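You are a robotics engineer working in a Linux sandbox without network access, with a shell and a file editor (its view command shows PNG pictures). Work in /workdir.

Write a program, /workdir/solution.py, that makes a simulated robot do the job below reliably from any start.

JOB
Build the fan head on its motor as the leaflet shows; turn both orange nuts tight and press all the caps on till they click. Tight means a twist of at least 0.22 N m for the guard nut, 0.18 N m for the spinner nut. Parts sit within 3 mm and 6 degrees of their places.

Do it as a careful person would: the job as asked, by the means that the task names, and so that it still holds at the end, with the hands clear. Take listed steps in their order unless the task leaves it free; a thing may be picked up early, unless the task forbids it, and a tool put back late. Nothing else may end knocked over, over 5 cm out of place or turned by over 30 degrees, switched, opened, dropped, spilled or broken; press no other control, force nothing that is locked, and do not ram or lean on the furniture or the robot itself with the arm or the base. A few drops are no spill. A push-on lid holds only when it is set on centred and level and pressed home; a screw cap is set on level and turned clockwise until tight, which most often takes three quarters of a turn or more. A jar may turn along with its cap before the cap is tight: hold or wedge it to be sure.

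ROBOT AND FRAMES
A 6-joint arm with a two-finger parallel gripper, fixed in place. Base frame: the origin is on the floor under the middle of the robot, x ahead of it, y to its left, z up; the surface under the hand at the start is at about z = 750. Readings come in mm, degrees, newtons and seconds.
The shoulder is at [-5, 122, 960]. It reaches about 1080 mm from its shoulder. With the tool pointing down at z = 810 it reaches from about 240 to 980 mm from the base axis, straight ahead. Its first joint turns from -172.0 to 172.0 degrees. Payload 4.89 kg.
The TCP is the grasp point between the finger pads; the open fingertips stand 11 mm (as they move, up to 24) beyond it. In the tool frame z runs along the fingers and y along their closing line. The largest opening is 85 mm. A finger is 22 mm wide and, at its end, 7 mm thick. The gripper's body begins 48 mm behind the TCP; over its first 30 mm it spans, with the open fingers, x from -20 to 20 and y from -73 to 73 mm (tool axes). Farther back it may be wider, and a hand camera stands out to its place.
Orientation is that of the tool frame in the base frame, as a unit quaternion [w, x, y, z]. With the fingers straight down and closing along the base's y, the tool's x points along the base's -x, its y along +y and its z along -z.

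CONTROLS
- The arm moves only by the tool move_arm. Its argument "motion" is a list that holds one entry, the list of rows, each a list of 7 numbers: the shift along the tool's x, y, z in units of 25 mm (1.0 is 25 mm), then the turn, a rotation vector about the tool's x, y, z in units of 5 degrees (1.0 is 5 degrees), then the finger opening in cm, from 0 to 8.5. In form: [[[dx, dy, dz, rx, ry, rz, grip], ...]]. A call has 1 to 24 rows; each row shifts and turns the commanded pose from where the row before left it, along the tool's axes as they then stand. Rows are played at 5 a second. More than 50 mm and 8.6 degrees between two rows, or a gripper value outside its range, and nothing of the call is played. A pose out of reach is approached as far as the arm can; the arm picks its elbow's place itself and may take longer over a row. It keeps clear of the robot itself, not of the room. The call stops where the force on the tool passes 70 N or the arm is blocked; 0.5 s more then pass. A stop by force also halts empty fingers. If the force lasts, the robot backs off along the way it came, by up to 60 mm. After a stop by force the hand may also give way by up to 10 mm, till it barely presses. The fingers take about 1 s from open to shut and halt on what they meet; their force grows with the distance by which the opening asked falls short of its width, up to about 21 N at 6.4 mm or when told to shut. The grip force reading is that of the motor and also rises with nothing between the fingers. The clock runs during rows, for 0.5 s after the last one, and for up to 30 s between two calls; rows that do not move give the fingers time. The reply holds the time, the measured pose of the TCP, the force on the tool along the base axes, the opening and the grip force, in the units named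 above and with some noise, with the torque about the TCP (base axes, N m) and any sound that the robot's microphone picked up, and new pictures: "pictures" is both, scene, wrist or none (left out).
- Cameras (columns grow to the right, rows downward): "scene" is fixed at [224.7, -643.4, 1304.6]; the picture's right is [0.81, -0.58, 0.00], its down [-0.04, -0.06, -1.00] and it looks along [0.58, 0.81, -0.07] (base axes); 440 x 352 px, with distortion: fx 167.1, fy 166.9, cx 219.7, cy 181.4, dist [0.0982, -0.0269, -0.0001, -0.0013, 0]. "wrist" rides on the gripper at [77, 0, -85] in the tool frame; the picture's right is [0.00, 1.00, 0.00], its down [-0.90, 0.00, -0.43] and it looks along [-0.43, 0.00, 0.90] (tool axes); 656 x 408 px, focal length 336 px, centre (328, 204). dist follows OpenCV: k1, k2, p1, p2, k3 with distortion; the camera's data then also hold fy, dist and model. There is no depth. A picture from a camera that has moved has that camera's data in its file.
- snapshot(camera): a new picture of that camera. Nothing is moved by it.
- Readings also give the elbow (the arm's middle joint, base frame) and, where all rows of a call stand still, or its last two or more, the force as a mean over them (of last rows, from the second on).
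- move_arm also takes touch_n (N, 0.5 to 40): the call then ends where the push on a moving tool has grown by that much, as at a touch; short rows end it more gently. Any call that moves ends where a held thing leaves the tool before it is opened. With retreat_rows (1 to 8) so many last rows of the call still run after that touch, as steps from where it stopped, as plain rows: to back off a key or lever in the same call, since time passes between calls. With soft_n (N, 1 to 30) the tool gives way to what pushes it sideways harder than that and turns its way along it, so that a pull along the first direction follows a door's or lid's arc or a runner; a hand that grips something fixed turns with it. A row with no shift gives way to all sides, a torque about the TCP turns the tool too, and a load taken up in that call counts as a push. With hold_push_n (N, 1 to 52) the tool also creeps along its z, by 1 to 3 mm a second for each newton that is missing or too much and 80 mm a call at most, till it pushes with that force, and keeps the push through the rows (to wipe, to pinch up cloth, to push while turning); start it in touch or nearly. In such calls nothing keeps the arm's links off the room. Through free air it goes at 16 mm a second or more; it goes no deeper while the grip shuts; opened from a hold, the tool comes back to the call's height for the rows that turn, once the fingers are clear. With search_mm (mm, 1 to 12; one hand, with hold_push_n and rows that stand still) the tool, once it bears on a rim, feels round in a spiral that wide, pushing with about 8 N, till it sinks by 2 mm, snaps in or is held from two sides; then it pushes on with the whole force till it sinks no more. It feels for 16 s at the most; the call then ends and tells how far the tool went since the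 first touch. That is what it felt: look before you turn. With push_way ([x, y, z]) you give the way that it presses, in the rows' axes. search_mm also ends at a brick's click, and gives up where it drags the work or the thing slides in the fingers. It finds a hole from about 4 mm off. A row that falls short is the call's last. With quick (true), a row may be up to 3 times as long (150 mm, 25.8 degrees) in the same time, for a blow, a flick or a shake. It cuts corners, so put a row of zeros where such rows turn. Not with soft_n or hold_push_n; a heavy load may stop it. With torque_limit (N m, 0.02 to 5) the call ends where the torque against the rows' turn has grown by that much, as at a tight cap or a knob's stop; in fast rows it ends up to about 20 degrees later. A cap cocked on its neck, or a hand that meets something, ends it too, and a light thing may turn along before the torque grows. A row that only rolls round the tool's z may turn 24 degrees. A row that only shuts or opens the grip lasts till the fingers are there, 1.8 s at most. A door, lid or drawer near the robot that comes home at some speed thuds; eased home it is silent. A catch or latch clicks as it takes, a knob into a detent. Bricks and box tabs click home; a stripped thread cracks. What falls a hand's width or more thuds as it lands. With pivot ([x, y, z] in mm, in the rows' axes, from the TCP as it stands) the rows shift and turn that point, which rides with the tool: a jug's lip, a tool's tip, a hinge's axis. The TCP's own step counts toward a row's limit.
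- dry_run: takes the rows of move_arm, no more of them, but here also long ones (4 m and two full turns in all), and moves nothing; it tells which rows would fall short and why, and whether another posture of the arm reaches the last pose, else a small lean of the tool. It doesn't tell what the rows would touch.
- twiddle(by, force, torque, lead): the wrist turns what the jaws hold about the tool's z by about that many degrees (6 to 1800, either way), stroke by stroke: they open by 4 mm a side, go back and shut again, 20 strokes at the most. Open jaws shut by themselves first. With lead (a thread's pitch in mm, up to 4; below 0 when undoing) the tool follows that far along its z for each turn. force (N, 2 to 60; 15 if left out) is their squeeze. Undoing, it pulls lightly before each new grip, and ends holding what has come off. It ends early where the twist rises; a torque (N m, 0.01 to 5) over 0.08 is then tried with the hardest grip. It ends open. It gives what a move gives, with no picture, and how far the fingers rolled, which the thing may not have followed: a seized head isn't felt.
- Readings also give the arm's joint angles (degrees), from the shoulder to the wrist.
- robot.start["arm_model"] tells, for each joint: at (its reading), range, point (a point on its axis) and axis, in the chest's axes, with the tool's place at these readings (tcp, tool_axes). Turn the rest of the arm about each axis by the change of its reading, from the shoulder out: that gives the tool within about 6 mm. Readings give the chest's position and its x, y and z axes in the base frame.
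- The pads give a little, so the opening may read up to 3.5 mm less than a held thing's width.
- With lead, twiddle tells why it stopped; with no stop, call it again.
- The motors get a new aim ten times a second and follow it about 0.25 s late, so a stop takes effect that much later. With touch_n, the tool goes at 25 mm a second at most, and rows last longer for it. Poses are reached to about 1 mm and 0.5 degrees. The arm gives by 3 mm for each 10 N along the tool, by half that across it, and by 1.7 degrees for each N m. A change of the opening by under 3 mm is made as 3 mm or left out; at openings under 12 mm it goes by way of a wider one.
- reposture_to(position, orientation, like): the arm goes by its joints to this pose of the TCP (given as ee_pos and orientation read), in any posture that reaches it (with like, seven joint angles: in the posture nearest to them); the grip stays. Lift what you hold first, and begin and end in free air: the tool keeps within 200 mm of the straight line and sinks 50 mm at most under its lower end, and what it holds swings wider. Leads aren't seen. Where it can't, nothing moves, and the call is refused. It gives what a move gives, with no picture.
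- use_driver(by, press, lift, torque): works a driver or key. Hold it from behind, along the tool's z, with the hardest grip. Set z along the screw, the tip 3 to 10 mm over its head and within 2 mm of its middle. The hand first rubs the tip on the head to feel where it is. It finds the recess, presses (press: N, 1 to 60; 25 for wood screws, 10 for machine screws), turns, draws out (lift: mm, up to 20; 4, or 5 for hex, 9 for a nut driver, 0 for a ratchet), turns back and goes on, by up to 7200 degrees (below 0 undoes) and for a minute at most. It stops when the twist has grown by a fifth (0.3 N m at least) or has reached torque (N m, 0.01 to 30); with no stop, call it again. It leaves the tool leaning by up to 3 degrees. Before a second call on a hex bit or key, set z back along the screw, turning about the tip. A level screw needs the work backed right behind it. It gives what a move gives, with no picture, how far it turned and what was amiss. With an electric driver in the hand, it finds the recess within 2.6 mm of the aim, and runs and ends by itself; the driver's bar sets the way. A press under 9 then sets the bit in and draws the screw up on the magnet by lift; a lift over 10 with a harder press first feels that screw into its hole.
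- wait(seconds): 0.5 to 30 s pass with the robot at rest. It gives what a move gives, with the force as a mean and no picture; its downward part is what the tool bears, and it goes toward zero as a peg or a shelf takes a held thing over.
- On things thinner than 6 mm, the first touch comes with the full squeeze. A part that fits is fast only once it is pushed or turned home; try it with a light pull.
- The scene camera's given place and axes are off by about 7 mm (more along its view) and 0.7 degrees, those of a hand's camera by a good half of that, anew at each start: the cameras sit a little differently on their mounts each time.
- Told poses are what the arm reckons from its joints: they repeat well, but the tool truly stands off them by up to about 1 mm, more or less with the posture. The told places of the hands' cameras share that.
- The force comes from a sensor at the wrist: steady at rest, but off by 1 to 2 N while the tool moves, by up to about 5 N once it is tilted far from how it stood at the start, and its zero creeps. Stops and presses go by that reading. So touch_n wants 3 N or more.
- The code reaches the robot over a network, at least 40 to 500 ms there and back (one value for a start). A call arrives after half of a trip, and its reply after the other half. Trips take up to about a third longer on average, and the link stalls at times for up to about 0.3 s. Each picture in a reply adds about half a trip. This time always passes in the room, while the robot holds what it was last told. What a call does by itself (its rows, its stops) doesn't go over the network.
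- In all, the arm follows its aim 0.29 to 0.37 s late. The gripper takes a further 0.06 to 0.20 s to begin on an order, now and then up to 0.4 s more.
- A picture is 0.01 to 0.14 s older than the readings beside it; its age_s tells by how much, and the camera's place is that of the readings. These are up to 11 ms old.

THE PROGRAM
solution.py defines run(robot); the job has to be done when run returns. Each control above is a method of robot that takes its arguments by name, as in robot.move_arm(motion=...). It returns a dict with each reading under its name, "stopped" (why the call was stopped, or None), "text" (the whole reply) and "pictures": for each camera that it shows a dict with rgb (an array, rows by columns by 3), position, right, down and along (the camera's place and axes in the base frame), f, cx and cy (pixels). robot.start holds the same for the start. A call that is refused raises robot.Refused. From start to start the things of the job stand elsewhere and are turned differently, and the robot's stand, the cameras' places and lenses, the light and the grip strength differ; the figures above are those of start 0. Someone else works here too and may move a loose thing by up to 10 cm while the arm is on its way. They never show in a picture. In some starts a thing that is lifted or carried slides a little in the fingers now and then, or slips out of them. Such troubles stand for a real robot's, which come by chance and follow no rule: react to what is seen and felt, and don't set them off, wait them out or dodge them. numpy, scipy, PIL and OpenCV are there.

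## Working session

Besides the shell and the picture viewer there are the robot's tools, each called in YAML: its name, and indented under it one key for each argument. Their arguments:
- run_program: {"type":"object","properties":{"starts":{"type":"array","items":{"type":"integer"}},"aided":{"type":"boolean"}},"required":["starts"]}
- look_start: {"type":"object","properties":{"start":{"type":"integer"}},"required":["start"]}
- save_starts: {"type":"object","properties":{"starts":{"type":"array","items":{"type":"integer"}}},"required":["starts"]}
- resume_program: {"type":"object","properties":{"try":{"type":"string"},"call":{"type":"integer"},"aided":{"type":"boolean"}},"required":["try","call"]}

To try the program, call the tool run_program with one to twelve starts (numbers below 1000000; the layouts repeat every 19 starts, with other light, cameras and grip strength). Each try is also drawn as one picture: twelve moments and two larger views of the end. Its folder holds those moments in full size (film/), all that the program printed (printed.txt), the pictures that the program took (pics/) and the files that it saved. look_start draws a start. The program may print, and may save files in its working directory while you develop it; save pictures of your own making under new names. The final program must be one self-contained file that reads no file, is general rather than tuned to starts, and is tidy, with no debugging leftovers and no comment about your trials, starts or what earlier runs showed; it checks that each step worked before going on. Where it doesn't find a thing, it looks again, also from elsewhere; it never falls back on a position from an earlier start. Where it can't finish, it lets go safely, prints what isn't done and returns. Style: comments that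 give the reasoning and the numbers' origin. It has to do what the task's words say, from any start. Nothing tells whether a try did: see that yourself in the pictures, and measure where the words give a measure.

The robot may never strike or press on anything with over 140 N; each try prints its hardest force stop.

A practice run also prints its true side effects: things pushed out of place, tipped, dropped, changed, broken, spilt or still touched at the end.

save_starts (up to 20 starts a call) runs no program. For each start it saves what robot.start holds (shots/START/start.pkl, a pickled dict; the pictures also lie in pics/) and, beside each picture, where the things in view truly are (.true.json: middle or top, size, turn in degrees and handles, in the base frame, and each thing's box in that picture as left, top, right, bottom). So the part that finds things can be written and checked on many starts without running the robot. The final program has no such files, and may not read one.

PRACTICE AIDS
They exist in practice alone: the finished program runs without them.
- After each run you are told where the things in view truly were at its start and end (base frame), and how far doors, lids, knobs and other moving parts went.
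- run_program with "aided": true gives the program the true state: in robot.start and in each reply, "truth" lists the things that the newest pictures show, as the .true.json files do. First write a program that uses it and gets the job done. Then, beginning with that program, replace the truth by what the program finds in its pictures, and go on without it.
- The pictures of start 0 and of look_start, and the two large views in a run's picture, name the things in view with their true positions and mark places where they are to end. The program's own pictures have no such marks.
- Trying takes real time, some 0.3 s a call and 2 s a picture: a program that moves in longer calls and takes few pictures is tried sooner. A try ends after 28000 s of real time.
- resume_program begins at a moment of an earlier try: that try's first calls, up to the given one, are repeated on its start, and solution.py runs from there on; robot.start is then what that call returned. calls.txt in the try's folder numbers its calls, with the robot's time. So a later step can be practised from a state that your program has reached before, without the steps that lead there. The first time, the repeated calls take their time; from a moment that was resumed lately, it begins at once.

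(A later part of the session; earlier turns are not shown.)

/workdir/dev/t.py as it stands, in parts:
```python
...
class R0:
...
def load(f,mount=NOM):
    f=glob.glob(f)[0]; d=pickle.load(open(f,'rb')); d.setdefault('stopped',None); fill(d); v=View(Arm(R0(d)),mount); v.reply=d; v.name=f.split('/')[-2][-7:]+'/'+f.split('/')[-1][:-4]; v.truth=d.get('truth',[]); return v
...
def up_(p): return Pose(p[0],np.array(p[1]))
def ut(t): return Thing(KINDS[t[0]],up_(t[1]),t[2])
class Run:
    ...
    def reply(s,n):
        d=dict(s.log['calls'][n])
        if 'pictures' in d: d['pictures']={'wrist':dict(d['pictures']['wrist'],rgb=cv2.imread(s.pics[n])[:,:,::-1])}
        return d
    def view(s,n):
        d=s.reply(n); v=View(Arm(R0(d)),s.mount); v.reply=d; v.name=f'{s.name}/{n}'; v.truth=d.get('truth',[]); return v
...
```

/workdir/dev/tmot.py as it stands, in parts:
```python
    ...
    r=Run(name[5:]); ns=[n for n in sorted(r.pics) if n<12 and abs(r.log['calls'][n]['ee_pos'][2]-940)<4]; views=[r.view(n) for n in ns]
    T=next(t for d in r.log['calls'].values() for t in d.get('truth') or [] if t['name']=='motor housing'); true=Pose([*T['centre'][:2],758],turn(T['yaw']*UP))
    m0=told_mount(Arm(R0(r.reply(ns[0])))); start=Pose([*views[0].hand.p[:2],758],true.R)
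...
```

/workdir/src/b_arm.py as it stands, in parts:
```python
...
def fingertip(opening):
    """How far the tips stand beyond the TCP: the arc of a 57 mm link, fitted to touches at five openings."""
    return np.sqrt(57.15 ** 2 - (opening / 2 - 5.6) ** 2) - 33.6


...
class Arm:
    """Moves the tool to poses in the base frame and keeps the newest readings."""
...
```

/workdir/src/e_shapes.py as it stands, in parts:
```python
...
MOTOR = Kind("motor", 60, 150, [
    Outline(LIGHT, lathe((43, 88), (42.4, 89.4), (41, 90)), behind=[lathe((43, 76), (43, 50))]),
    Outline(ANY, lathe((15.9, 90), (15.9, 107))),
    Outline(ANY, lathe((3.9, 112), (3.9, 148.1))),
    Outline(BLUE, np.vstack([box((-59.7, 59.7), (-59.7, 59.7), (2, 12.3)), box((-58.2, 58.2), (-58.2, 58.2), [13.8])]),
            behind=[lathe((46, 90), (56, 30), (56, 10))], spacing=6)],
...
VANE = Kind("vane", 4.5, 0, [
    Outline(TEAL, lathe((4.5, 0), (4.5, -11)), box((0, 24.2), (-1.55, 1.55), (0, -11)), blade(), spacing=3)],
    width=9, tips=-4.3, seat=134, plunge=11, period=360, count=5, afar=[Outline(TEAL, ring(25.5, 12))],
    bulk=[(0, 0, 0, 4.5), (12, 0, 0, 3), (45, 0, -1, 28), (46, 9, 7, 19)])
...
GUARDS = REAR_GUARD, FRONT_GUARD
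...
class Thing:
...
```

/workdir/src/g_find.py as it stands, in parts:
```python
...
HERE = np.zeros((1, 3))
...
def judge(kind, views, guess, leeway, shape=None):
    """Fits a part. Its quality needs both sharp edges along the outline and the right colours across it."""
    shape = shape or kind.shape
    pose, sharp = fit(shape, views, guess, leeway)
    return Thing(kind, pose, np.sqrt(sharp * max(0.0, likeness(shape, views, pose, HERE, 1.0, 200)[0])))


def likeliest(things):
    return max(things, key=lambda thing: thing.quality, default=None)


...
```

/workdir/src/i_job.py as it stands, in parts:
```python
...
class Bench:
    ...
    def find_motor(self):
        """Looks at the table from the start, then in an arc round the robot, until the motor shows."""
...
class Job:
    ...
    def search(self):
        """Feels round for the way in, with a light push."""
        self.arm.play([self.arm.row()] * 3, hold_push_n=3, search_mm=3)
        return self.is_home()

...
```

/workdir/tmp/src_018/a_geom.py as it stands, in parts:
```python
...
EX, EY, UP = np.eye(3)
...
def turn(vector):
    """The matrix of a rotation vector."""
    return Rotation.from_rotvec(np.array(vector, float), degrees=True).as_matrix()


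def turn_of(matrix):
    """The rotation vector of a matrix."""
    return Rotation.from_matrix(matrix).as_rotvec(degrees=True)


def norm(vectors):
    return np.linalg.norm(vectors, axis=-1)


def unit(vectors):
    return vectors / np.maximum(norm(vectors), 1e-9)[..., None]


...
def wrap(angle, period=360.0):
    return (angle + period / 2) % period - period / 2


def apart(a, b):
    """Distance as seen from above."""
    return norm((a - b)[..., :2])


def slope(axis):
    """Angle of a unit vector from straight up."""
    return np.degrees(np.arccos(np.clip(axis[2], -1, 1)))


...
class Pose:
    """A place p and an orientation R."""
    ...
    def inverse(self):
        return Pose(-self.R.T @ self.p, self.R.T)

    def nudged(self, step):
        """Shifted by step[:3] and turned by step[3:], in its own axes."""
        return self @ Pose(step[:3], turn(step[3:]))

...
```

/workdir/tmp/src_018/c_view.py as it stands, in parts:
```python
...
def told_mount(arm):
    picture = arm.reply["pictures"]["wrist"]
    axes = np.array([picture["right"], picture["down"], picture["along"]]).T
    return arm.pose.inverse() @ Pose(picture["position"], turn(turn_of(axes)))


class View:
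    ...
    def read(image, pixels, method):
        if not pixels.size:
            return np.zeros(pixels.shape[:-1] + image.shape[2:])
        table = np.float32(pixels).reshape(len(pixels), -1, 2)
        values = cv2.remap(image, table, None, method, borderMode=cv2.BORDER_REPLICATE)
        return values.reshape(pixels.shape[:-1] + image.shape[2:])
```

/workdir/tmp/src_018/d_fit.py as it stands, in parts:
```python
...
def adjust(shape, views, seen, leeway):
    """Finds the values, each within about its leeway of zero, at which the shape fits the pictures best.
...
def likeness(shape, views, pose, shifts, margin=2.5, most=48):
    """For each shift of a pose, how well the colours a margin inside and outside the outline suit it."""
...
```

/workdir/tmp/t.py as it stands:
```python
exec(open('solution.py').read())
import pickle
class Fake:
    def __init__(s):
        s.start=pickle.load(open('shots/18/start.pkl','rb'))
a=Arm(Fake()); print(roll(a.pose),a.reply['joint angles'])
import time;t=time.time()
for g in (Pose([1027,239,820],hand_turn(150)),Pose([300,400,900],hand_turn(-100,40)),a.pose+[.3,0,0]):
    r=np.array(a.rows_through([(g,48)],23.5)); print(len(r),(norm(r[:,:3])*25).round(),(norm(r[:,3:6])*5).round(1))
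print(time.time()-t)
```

View /workdir/tmp/m.png

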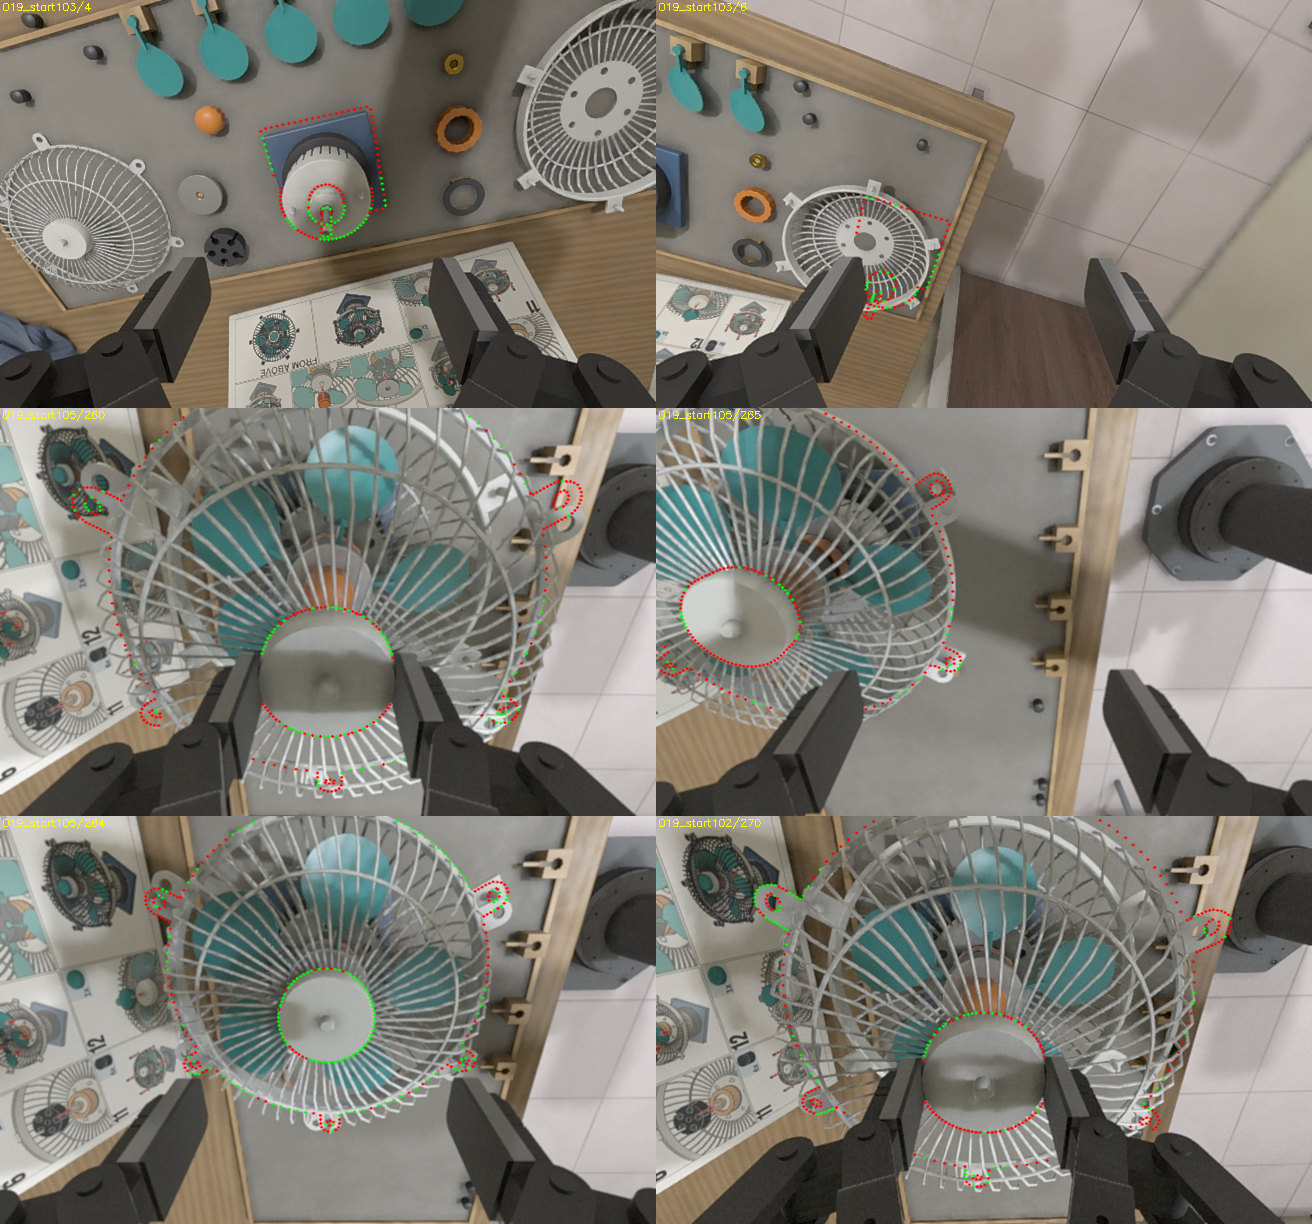

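```bash
cd /workdir; python - <<'E'
import re,glob,numpy as np
for f in sorted(glob.glob('runs/01[4-9]*/printed.txt')):
    kind=''
    for l in open(f):
        m=re.search(r'INSTALL (.*?) \d',l)
        if m: kind=m[1]
        if 'check_hold' in l and 'moved' in l:
            v=[np.array(x.split(),float) for x in re.findall(r'\[(.*?)\]',l)]
            dy=re.search(r'dyaw (\S+)',l); ti=re.search(r'tilt (\d+)',l)
            big=np.abs(v[0]).max()>2.2 or np.abs(v[1]).max()>4.5 or (len(v)>2 and 1.9<np.abs(v[2][:2]).max()<30) or (dy and abs(float(dy[1]))>(2.5 if 'guard' not in kind else 1))
            if big: print(f[5:-12],kind,re.sub(r' +',' ',l.replace('check_hold  => None','')).strip())
E
grep -c check_hold runs/01[4-9]*/printed.txt | awk -F: '{s+=$2} END{print s}'
```

```text
015_start0 rear guard 19 61 moved [-0.1 -0.8 2.3] turned [ 0.7 -0.3 0.1] err [-0.4 0.4 -1.8] tilt 0 dyaw 0.1
016_start0 rear guard 20 66 moved [-0.2 -2.3 7.5] turned [ 3.2 -1.2 -0.3] err [-0.6 0.7 -3.2] tilt 3 dyaw 0.6
016_start16 vane 140 429 moved [-0.2 0. 0.1] turned [0.1 0. 1.1] err [ 2.2 1.1 -3.2] tilt 1 dyaw -1.0
016_start2 vane 176 512 moved [-0.2 -0.1 0.1] turned [-0.3 1.8 1.3] err [-2. 1.3 -2.3] tilt 2 dyaw 1.5
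016_start7 vane 139 399 moved [-0. 0. 0.2] turned [ 1.9 -0.6 -0.9] err [ 1.2 -0. -0.7] tilt 3 dyaw 2.8
016_start7 vane 181 562 moved [-0.4 0. -0. ] turned [ 0.3 0.4 -0.6] err [ 2.3 -0.5 -1.4] tilt 1 dyaw 1.3
017_start0 vane 154 436 moved [0.1 0.1 0.2] turned [-0.5 -1.3 0.4] err [-0.7 -1.9 -0.4] tilt 2 dyaw 4.6
017_start0 rim cap 333 920 moved [-1.7 -0. -1.4] turned [-0. 0.8 0. ] err [ 4.4 0.4 -0.7] tilt 3
017_start1 vane 104 315 moved [ 0.1 -0.2 0.4] turned [0.4 0.1 1.9] err [ 1.6 -0.1 -2.5] tilt 4 dyaw -2.6
017_start18 vane 168 524 moved [ 0.4 0. -0.3] turned [-0.9 -2.8 2.2] err [-1.2 -2.7 -1.2] tilt 3 dyaw 4.5
017_start18 vane 182 564 moved [ 0.8 0.2 -0.4] turned [-1.6 -2.1 1.7] err [ 1.7 -1.1 -1. ] tilt 5 dyaw 6.0
017_start3 vane 123 390 moved [0.2 0.1 0.2] turned [ 1.1 -0.9 -1.2] err [-0.6 1.8 -0.8] tilt 4 dyaw 3.1
017_start4 vane 124 378 moved [0.6 0.1 0.2] turned [-0. -0.6 0.6] err [-0.7 2.1 -2. ] tilt 6 dyaw 4.0
017_start4 vane 148 450 moved [-0.3 -0.2 -0.1] turned [ 1.1 -0.3 0.1] err [-2.2 1.7 -1.3] tilt 1 dyaw 4.6
017_start4 vane 194 565 moved [-0.5 0.1 -0.3] turned [-0.3 -1.3 0.1] err [ 1.7 -3.9 -3. ] tilt 4 dyaw 7.9
017_start6 vane 191 611 moved [ 0. -0.1 0.4] turned [0.8 0.3 0.9] err [-2.1 0.4 -2. ] tilt 1 dyaw -2.0
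017_start8 vane 185 558 moved [-0.4 0.1 -0. ] turned [ 0.2 3.6 -1. ] err [-1.3 1.2 -0.9] tilt 3 dyaw -2.8
017_start9 vane 179 556 moved [0.4 0. 0.5] turned [ 0.8 -0.6 -1.5] err [ 1.2 -2.1 -2.8] tilt 5 dyaw 3.6
018_start10 vane 157 498 moved [-0.1 -0.1 0.4] turned [ 1. 0. -0.4] err [ 1.3 -2. -1.5] tilt 2 dyaw 0.2
018_start10 vane 190 592 moved [-0.2 -0. 0.6] turned [-0.1 0.1 0.4] err [-0.4 -2. -1.6] tilt 0 dyaw -1.0
018_start10 rim cap 354 1111 moved [-0.4 -0. 0.7] turned [-0. -1. 0.] err [ 0.8 -2.2 153.8] tilt 0
018_start11 vane 185 502 moved [ 0. -0. 0.1] turned [-0.2 -1.1 0.3] err [ 1.5 -2.5 -4.9] tilt 0 dyaw -0.1
018_start15 vane 162 507 moved [-0.4 0.1 0.1] turned [-0.3 0.8 0.3] err [ 1.3 -2.4 -0.4] tilt 2 dyaw -0.5
018_start16 vane 183 508 moved [-0.3 -0. 0.1] turned [0.2 0.1 0.4] err [-1.9 -2.1 -3. ] tilt 2 dyaw -0.3
018_start2 vane 159 472 moved [ 0.4 -0.1 0.2] turned [ 2. -0.4 1.6] err [-4. 0.1 -0.9] tilt 1 dyaw 5.4
018_start5 rim cap 335 1102 moved [-1.6 -0.1 -0.5] turned [-0. -9.2 0. ] err [-0.3 -0.4 -0.6] tilt 0
019_start10 vane 189 595 moved [-0.2 -0.1 0.7] turned [ 1.5 -0.5 -0.8] err [ 0.5 -2. -1.2] tilt 5 dyaw 1.0
019_start100 vane 157 532 moved [-0.6 -0.1 -0.1] turned [0.4 0.3 0.8] err [ 0.2 2.1 -1.5] tilt 1 dyaw -0.8
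019_start100 vane 207 670 moved [-0.5 -0. 0.4] turned [ 0.4 -0.2 0.6] err [-0.7 -2.2 -1.6] tilt 1 dyaw 0.3
019_start100 rim cap 306 955 moved [-1. -0.1 -0.4] turned [ 0. -8.7 -0. ] err [-0.6 -0.4 0.2] tilt 3
019_start102 front guard 270 813 moved [2.1 1.5 1.2] turned [-2. 0.6 3. ] err [ 0.7 -1.6 -0.8] tilt 1 dyaw 1.3
019_start102 front guard 275 827 moved [-1.7 -0.9 2.3] turned [ 1.1 -0.5 1.2] err [ 0.3 0.1 -3. ] tilt 1 dyaw 0.4
019_start104 rear guard 30 100 moved [ 0.3 -0.7 2.6] turned [ 0.5 -0.4 0. ] err [-0.1 0.9 -0.8] tilt 1 dyaw -0.3
019_start104 vane 169 501 moved [0.3 0.1 0.2] turned [-0.2 -0.7 -0.2] err [-2.8 -0.8 -1.2] tilt 2 dyaw 1.9
019_start104 clamp disc 213 632 moved [-2. 0.1 -2.8] turned [ 0. -4. -0.] err [-1. 2.4 4.1] tilt 0
019_start105 rear guard 30 96 moved [-0. 2.9 10.3] turned [-4.2 -0.9 0.1] err [ 1. -0.6 -0.8] tilt 4 dyaw 0.4
019_start105 vane 185 526 moved [-0.3 0.1 0.3] turned [-1. 0. -0.7] err [-0.2 -2.1 -1.6] tilt 0 dyaw 1.4
019_start105 clamp disc 198 564 moved [ 0.5 0. -1.2] turned [ 0. -6.2 -0. ] err [-0.1 -0.3 0.7] tilt 3
019_start105 front guard 260 734 moved [ 0.6 -0. 1.5] turned [ 0. 0.1 -0.8] err [-0.2 -0.3 -3.2] tilt 0 dyaw 5.3
019_start106 vane 174 478 moved [ 0.1 0. -0. ] turned [ 0.3 -1.1 0. ] err [ 1.7 -2.9 -3.6] tilt 1 dyaw -0.2
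657
```

```bash
cd /workdir; cat > dev/holds3.py <<'E'
exec(open('dev/t.py').read())
np.set_printoptions(precision=1)
def fit_held1(kind,view,held,share=1):
    pads=view.hand@Pose((0,0,fingertip(kind.width)-4)); lee=share*np.array((3,.5,3,5 if kind in (*GUARDS,VANE) else 1,8,4 if kind.period else 0))
    f=lambda step:pads.nudged(step)@pads.inverse()@held
    step,q=adjust(kind.shape,[view],lambda step,v:v.camera.inverse()@f(step),lee); p=f(step)
    return p,q,max(0,likeness(kind.shape,[view],p,HERE,1.,200)[0])
OUT=[]
for name in sorted(glob.glob('runs/01[789]*'))[int(sys.argv[1])::2]:
    r=Run(name[5:])
    for e in r.log['ev']:
        if e[1]!='hold' or e[0] not in r.pics: continue
        t=ut(e[2]); k=t.kind; was=up_(e[3]); v=r.view(e[0])
        T=[x for x in v.truth if x['name'].endswith(k.name)]
        if not T: continue
        mid=lambda p:p([33.5,0,-5]) if k is VANE else Thing(k,p).middle
        x=min(T,key=lambda x:norm(np.array(x['centre'])-mid(t.pose)))
        if norm(x['centre']-mid(t.pose))>20: continue
        pads=v.hand@Pose((0,0,fingertip(k.width)-4)); res=[]
        for pitch,yaw in [(0,0),(-10,0),(10,0)]+[(0,y) for y in (-10,-5,5,10) if k.period]:
            g=pads@Pose(R=turn(pitch*EY))@pads.inverse()@was@Pose(R=turn(yaw*UP))
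            p,q,l=fit_held1(k,v,g)
            res.append((pitch,yaw,q,l,*(mid(p)-x['centre']),wrap(p.yaw-x['yaw'],k.period) if k.period else 0,slope(p.axis)-x['tilt'],norm(turn_of(was.R.T@p.R)),norm(p.p-was.p)))
        OUT.append((r.name,e[0],k.name,np.array(res)))
pickle.dump(OUT,open(f'tmp/h3_{sys.argv[1]}.pk','wb'))
E
export OMP_NUM_THREADS=1 OPENBLAS_NUM_THREADS=1; time (python dev/holds3.py 0 & python dev/holds3.py 1; wait); cat > dev/h3s.py <<'E'
import pickle,numpy as np
np.set_printoptions(precision=2,suppress=True,linewidth=170)
O=sum((pickle.load(open(f'tmp/h3_{i}.pk','rb')) for i in (0,1)),[])
rules={'single':lambda a:0,'q':lambda a:np.argmax(a[:,2]-.004*a[:,9]),'ql':lambda a:np.argmax(np.sqrt(a[:,2]*a[:,3])-.004*a[:,9]),'ql.008':lambda a:np.argmax(np.sqrt(a[:,2]*a[:,3])-.008*a[:,9])}
for k in sorted({o[2] for o in O}):
    L=[o for o in O if o[2]==k]; print(k,len(L),'q',np.percentile([np.sqrt(o[3][0,2]*o[3][0,3]) for o in L],[0,10,50]))
    for n,f in rules.items():
        E=np.array([o[3][f(o[3])] for o in L]); xy=np.hypot(E[:,4],E[:,5])
        print(f'   {n:7s} xy',np.percentile(xy,[50,90,100]),'yaw',np.percentile(abs(E[:,7]),[50,90,100]),'tilt',np.percentile(abs((E[:,8]+90)%180-90),[50,90,100]))
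E
python dev/h3s.py
```

```text
clamp disc 30 q [0.22 0.31 0.58]
   single  xy [0.52 1.06 2.62] yaw [0. 0. 0.] tilt [0.55 1.64 4.02]
   q       xy [0.57 1.18 2.73] yaw [0. 0. 0.] tilt [0.56 1.97 4.68]
   ql      xy [0.66 1.74 2.73] yaw [0. 0. 0.] tilt [ 0.62  9.43 13.91]
   ql.008  xy [0.65 1.49 2.73] yaw [0. 0. 0.] tilt [ 0.59  9.27 10.06]
drive collar 31 q [0.56 0.6  0.66]
   single  xy [0.8  1.22 1.33] yaw [0. 0. 0.] tilt [0.79 1.52 1.83]
   q       xy [0.8  1.23 1.33] yaw [0. 0. 0.] tilt [0.8  1.61 4.8 ]
   ql      xy [0.8  1.22 1.33] yaw [0. 0. 0.] tilt [0.79 1.52 1.83]
   ql.008  xy [0.8  1.22 1.33] yaw [0. 0. 0.] tilt [0.79 1.52 1.83]
front guard 31 q [0.19 0.28 0.34]
   single  xy [0.67 1.04 1.78] yaw [0.28 0.82 5.35] tilt [0.31 0.58 1.96]
   q       xy [0.66 1.   1.37] yaw [0.27 0.56 1.  ] tilt [0.31 0.56 1.96]
   ql      xy [0.66 1.04 1.38] yaw [0.27 0.7  3.89] tilt [0.31 0.62 2.88]
   ql.008  xy [0.66 1.04 1.38] yaw [0.27 0.7  3.89] tilt [0.31 0.62 2.88]
guard nut 32 q [0.53 0.58 0.62]
   single  xy [0.59 1.5  2.07] yaw [0. 0. 0.] tilt [0.96 1.62 1.94]
   q       xy [0.64 1.46 1.86] yaw [0. 0. 0.] tilt [0.99 1.61 2.06]
   ql      xy [0.66 1.35 1.86] yaw [0. 0. 0.] tilt [0.88 1.61 2.06]
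   ql.008  xy [0.61 1.35 1.86] yaw [0. 0. 0.] tilt [0.85 1.61 2.06]
guard washer 31 q [0.42 0.73 0.76]
   single  xy [0.63 1.33 2.03] yaw [0. 0. 0.] tilt [ 0.56  0.94 12.35]
   q       xy [0.64 1.31 1.94] yaw [0. 0. 0.] tilt [ 0.54  0.85 10.87]
   ql      xy [0.64 1.4  1.94] yaw [0. 0. 0.] tilt [ 0.56  0.94 10.87]
   ql.008  xy [0.64 1.4  2.03] yaw [0. 0. 0.] tilt [ 0.56  0.95 12.35]
rear guard 31 q [0.33 0.37 0.42]
   single  xy [0.72 1.13 1.67] yaw [0.36 0.55 0.74] tilt [0.53 1.05 1.26]
   q       xy [0.72 1.19 1.67] yaw [0.35 0.62 1.05] tilt [0.5  0.87 1.26]
   ql      xy [0.73 1.13 1.6 ] yaw [0.35 0.74 3.33] tilt [0.53 1.05 2.11]
   ql.008  xy [0.73 1.13 1.6 ] yaw [0.35 0.74 3.33] tilt [0.53 1.05 2.11]
rim cap 174 q [0.18 0.36 0.61]
   single  xy [0.56 1.09 4.45] yaw [0. 0. 0.] tilt [0.64 1.82 8.83]
   q       xy [0.56 1.1  4.45] yaw [0. 0. 0.] tilt [0.64 1.85 8.83]
   ql      xy [0.56 1.1  4.45] yaw [0. 0. 0.] tilt [0.64 1.92 8.83]
   ql.008  xy [0.56 1.09 4.45] yaw [0. 0. 0.] tilt [0.64 1.85 8.83]
spinner nut 35 q [0.57 0.64 0.68]
   single  xy [0.64 0.99 1.41] yaw [0. 0. 0.] tilt [0.46 1.03 1.84]
   q       xy [0.64 0.99 1.41] yaw [0. 0. 0.] tilt [0.46 1.03 1.84]
   ql      xy [0.64 0.99 1.41] yaw [0. 0. 0.] tilt [0.46 1.03 1.84]
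   ql.008  xy [0.64 0.99 1.41] yaw [0. 0. 0.] tilt [0.46 1.03 1.84]
vane 156 q [0.28 0.35 0.41]
   single  xy [1.36 2.11 4.27] yaw [0.6  2.08 7.85] tilt [0.69 3.08 5.78]
   q       xy [1.35 2.17 4.27] yaw [0.68 2.93 7.85] tilt [0.67 2.89 5.13]
   ql      xy [1.35 2.12 4.27] yaw [0.65 2.22 7.85] tilt [0.7  2.91 5.13]
   ql.008  xy [1.35 2.11 4.27] yaw [0.61 2.08 7.85] tilt [0.67 3.   5.45]
vane hub 34 q [0.62 0.64 0.68]
   single  xy [0.53 0.93 1.53] yaw [0.22 0.48 0.8 ] tilt [0.23 0.43 0.63]
   q       xy [0.52 0.95 1.54] yaw [0.19 0.48 0.69] tilt [0.23 0.46 0.63]
   ql      xy [0.52 0.95 1.54] yaw [0.23 0.5  0.69] tilt [0.28 0.49 0.7 ]
   ql.008  xy [0.52 0.95 1.54] yaw [0.2  0.5  0.69] tilt [0.26 0.49 0.63]
real	0m42.155s
user	1m17.851s
sys	0m1.875s
```

```bash
cd /workdir; export OMP_NUM_THREADS=1 OPENBLAS_NUM_THREADS=1; cat > tmp/a.py <<'E'
exec(open('dev/t.py').read())
def fm(view,floor):
    m=find_motor(view,floor)
    return m,likeliest(judge(MOTOR,[view],m.pose+d*unit(m.pose.p-view.camera.p),(6,6,10,1,1,5)) for d in (-15,0,15))
good=[];bad=[]
for name in sorted(glob.glob('runs/01[789]*')):
    r=Run(name[5:]); T=[t for d in r.log['calls'].values() for t in d.get('truth') or [] if t['name']=='motor housing']
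    true=np.array(T[0]['centre']) if T else (np.array([774,428,0.]) if '103' in name else r.tray.p); r.mount=told_mount(Arm(R0(r.reply(0))))
    for n in sorted(r.pics):
        v=r.view(n)
        if v.hand.p[2]<1000: break
        a,b=fm(v,758); (good if apart(a.pose.p,true)<30 else bad).append((round(a.quality,2),round(b.quality,2)))
print('good',np.array(sorted(good))[:12].T,sorted(x[1] for x in good)[:3]); print('bad',np.array(sorted(bad)).T)
E
cat > tmp/b.py <<'E'
exec(open('dev/t.py').read())
for name in sorted(glob.glob('runs/01[789]*')):
    r=Run(name[5:])
    for e in r.log['ev']:
        if e[1]=='seat' and e[2][0]=='front guard':
            views=[r.view(e[0]-1),r.view(e[0])]; t=ut(e[2]); goal=Pose(t.pose.p,turn(t.pose.yaw*UP))
            S=[judge(t.kind,views,goal@Pose(R=turn(y*UP)),(1.5,1.5,2,3,3,3)) for y in (0,-6,6,-12,12)]
            print(r.name,*[f'{wrap(s.pose.yaw-goal.yaw):.0f}:{s.quality:.2f}' for s in S],end=' | ')
E
(python tmp/a.py > tmp/a.txt & python tmp/b.py; wait); echo; cat tmp/a.txt
```

```text
017_start0 0:0.53 -6:0.42 6:0.40 -13:0.38 12:0.37 | 017_start1 -0:0.55 -6:0.40 6:0.39 -10:0.39 13:0.38 | 017_start13 0:0.53 -6:0.38 6:0.37 -12:0.37 13:0.33 | 017_start18 -0:0.44 -5:0.35 6:0.36 -11:0.32 12:0.34 | 017_start3 -0:0.53 -5:0.41 5:0.42 -13:0.38 11:0.34 | 017_start4 0:0.46 -6:0.36 6:0.36 -12:0.32 12:0.32 | 017_start5 0:0.47 -7:0.35 6:0.34 -12:0.36 14:0.33 | 017_start6 -0:0.55 -6:0.40 6:0.40 -12:0.38 13:0.36 | 017_start8 0:0.48 -6:0.37 6:0.38 -13:0.37 12:0.36 | 017_start9 0:0.51 -6:0.37 6:0.36 -12:0.33 11:0.33 | 018_start10 0:0.52 -6:0.39 6:0.40 -12:0.35 11:0.36 | 018_start12 -0:0.49 -6:0.36 6:0.40 -13:0.36 13:0.36 | 018_start14 -0:0.46 -6:0.42 7:0.37 -12:0.40 12:0.34 | 018_start15 -0:0.46 -6:0.35 6:0.36 -12:0.34 15:0.36 | 018_start16 -0:0.51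 -6:0.40 6:0.38 -12:0.37 12:0.34 | 018_start2 -0:0.51 -6:0.38 6:0.39 -12:0.35 11:0.35 | 018_start3 0:0.53 -6:0.41 6:0.42 -13:0.39 11:0.35 | 018_start5 -0:0.45 -6:0.38 6:0.37 -12:0.36 12:0.30 | 018_start7 0:0.53 -5:0.40 6:0.40 -13:0.37 11:0.37 | 019_start10 -0:0.53 -6:0.41 6:0.40 -13:0.37 12:0.36 | 019_start100 0:0.45 -6:0.36 6:0.37 -11:0.40 11:0.30 | 019_start101 0:0.54 -6:0.39 6:0.41 -13:0.36 12:0.35 | 019_start102 0:0.54 -6:0.41 6:0.41 -13:0.39 12:0.38 | 019_start104 -0:0.50 -5:0.37 6:0.36 -12:0.34 12:0.33 | 019_start105 -0:0.36 -6:0.48 6:0.33 -11:0.34 13:0.30 | 019_start106 0:0.53 -6:0.40 6:0.39 -12:0.36 12:0.38 | 019_start107 -0:0.52 -6:0.37 6:0.39 -12:0.37 13:0.34 | 019_start108 0:0.53 -6:0.40 6:0.37 -12:0.36 12:0.34 | 019_start11 0:0.52 -6:0.36 6:0.38 -10:0.36 12:0.38 | 019_start17 -0:0.52 -6:0.37 6:0.39 -12:0.35 12:0.36 | 
good [[0.41 0.43 0.44 0.45 0.46 0.47 0.49 0.5  0.52 0.52 0.52 0.52]
 [0.61 0.62 0.63 0.64 0.63 0.67 0.64 0.51 0.52 0.64 0.65 0.71]] [np.float64(0.51), np.float64(0.51), np.float64(0.52)]
bad [[0.21 0.23 0.25 0.25 0.29 0.3  0.33 0.34 0.34 0.34 0.36 0.36 0.36 0.36 0.36 0.36 0.36 0.37 0.37 0.37 0.38 0.39 0.39 0.4  0.4  0.4  0.4  0.42 0.42 0.44 0.44 0.44]
 [0.22 0.25 0.24 0.24 0.3  0.32 0.34 0.33 0.36 0.4  0.35 0.35 0.36 0.36 0.36 0.37 0.41 0.39 0.39 0.4  0.43 0.4  0.41 0.39 0.41 0.41 0.42 0.43 0.44 0.44 0.44 0.44]]
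```

```bash
cd /workdir; grep -n "def check_hold" -A14 src/i_job.py; grep -n "def check_seat" -A20 src/i_job.py; grep -n "def find_motor" -A8 src/g_find.py;  grep -n "def find_motor" -A15 src/i_job.py
```

```text
301:    def check_hold(self, view):
302-        """Measures how the part sits in the fingers, as it may have slid."""
303-        plan, kind = self.plan, self.plan.thing.kind
304-        # It can slide along the pads and swing between them; a guard also sags under its own weight.
305-        pads = Pose((0, 0, fingertip(kind.width) - 4))
306-        leeway = (3, 0.5, 3, 5 if kind in (*GUARDS, VANE) else 1, 8, 4 if kind.period else 0)
307-
308-        def held(step):
309-            return pads.nudged(step) @ pads.inverse() @ plan.held
310-
311-        step, _ = adjust(kind.shape, [view], lambda step, _: self.bench.mount.inverse() @ held(step), leeway)
312-        plan.held = held(step)
313-
314-    def carry(self, rise):
315-        """Brings the held part over its goal, gently enough for the grip, and takes a picture there."""
206:    def check_seat(self, kind, goal):
207-        """Backs off and gives the part as it is seen on its seat, or None if it is not there."""
208-        hand = self.arm.pose
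209-        views = [self.view_after((hand + (kind.plunge + 15) * UP, 20), WIDE, (hand + (LOOK_RISE + 5) * UP, 30))]
210-        if kind is VANE:
211-            # Until the disc clamps it, a vane droops in its socket.
212-            goal = self.follow_hub(views[0], goal) @ Pose(R=turn(8 * EY))
213-        leeway = (1.5, 1.5, 2, 3, 3, 5 if kind.period else 0)
214-        seen = judge(kind, views, goal, leeway)
215-        if kind in GUARDS or not in_place(seen, goal):
216-            seen = judge(kind, views + [self.side_view(goal.p, hand)], goal, leeway)
217-        return seen if in_place(seen, goal) else None
218-
219-
220-def in_place(thing, goal):
221-    """The job's measure: within 3 mm and 6 degrees."""
222-    return thing.quality > SEEN and norm(thing.pose.p - goal.p) < 3 and slope(goal.R.T @ thing.pose.axis) < 6
223-
224-
225-# -------------------------------------------------------------------------------------- the job
226-
91:def find_motor(view, floor):
92-    """The best fit of the motor in one view, with its base at this height."""
93-    under = view.camera.p + view.camera.axis * (floor - view.camera.p[2]) / view.camera.axis[2]
94-    guesses = [Pose(place, turn(yaw * UP)) for yaw in range(0, 90, 15)
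95-               for place in scan(MOTOR, [view], Pose(under, turn(yaw * UP)), (-400, -400), (400, 400), np.array)[:1]]
96-    return likeliest(judge(MOTOR, [view], guess, (6, 6, 0, 0, 0, 10)) for guess in guesses) or Thing(MOTOR, Pose())
97-
98-
99-def calibrate(views, mount, motor, share):
67:    def find_motor(self):
68-        """Looks at the table from the start, then in an arc round the robot, until the motor shows."""
69-        view, start = View(self.arm, self.mount), azimuth(self.arm.pose.p - SHOULDER)
70-        stops = [(reach, start + aside) for reach in (600, 400) for aside in (0, 30, -30, 60, -60)]
71-        for reach, angle in stops:
72-            motor = find_motor(view, self.tray.p[2])
73-            if motor.quality > 0.45:
74-                toward = azimuth(motor.pose.p - SHOULDER)
75-                view = self.look_from(Pose(motor.pose.p - 50 * heading(toward) + 290 * UP, hand_turn(toward)))
76-                motor = find_motor(view, self.tray.p[2])
77-                if motor.quality > 0.45:
78-                    return motor.pose, view
79-            view = self.look_from(Pose(SHOULDER + reach * heading(angle), hand_turn(angle)).at_height(1100))
80-        raise Trouble("the motor is nowhere to be seen")
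81-
82-    def measure_motor(self):
```

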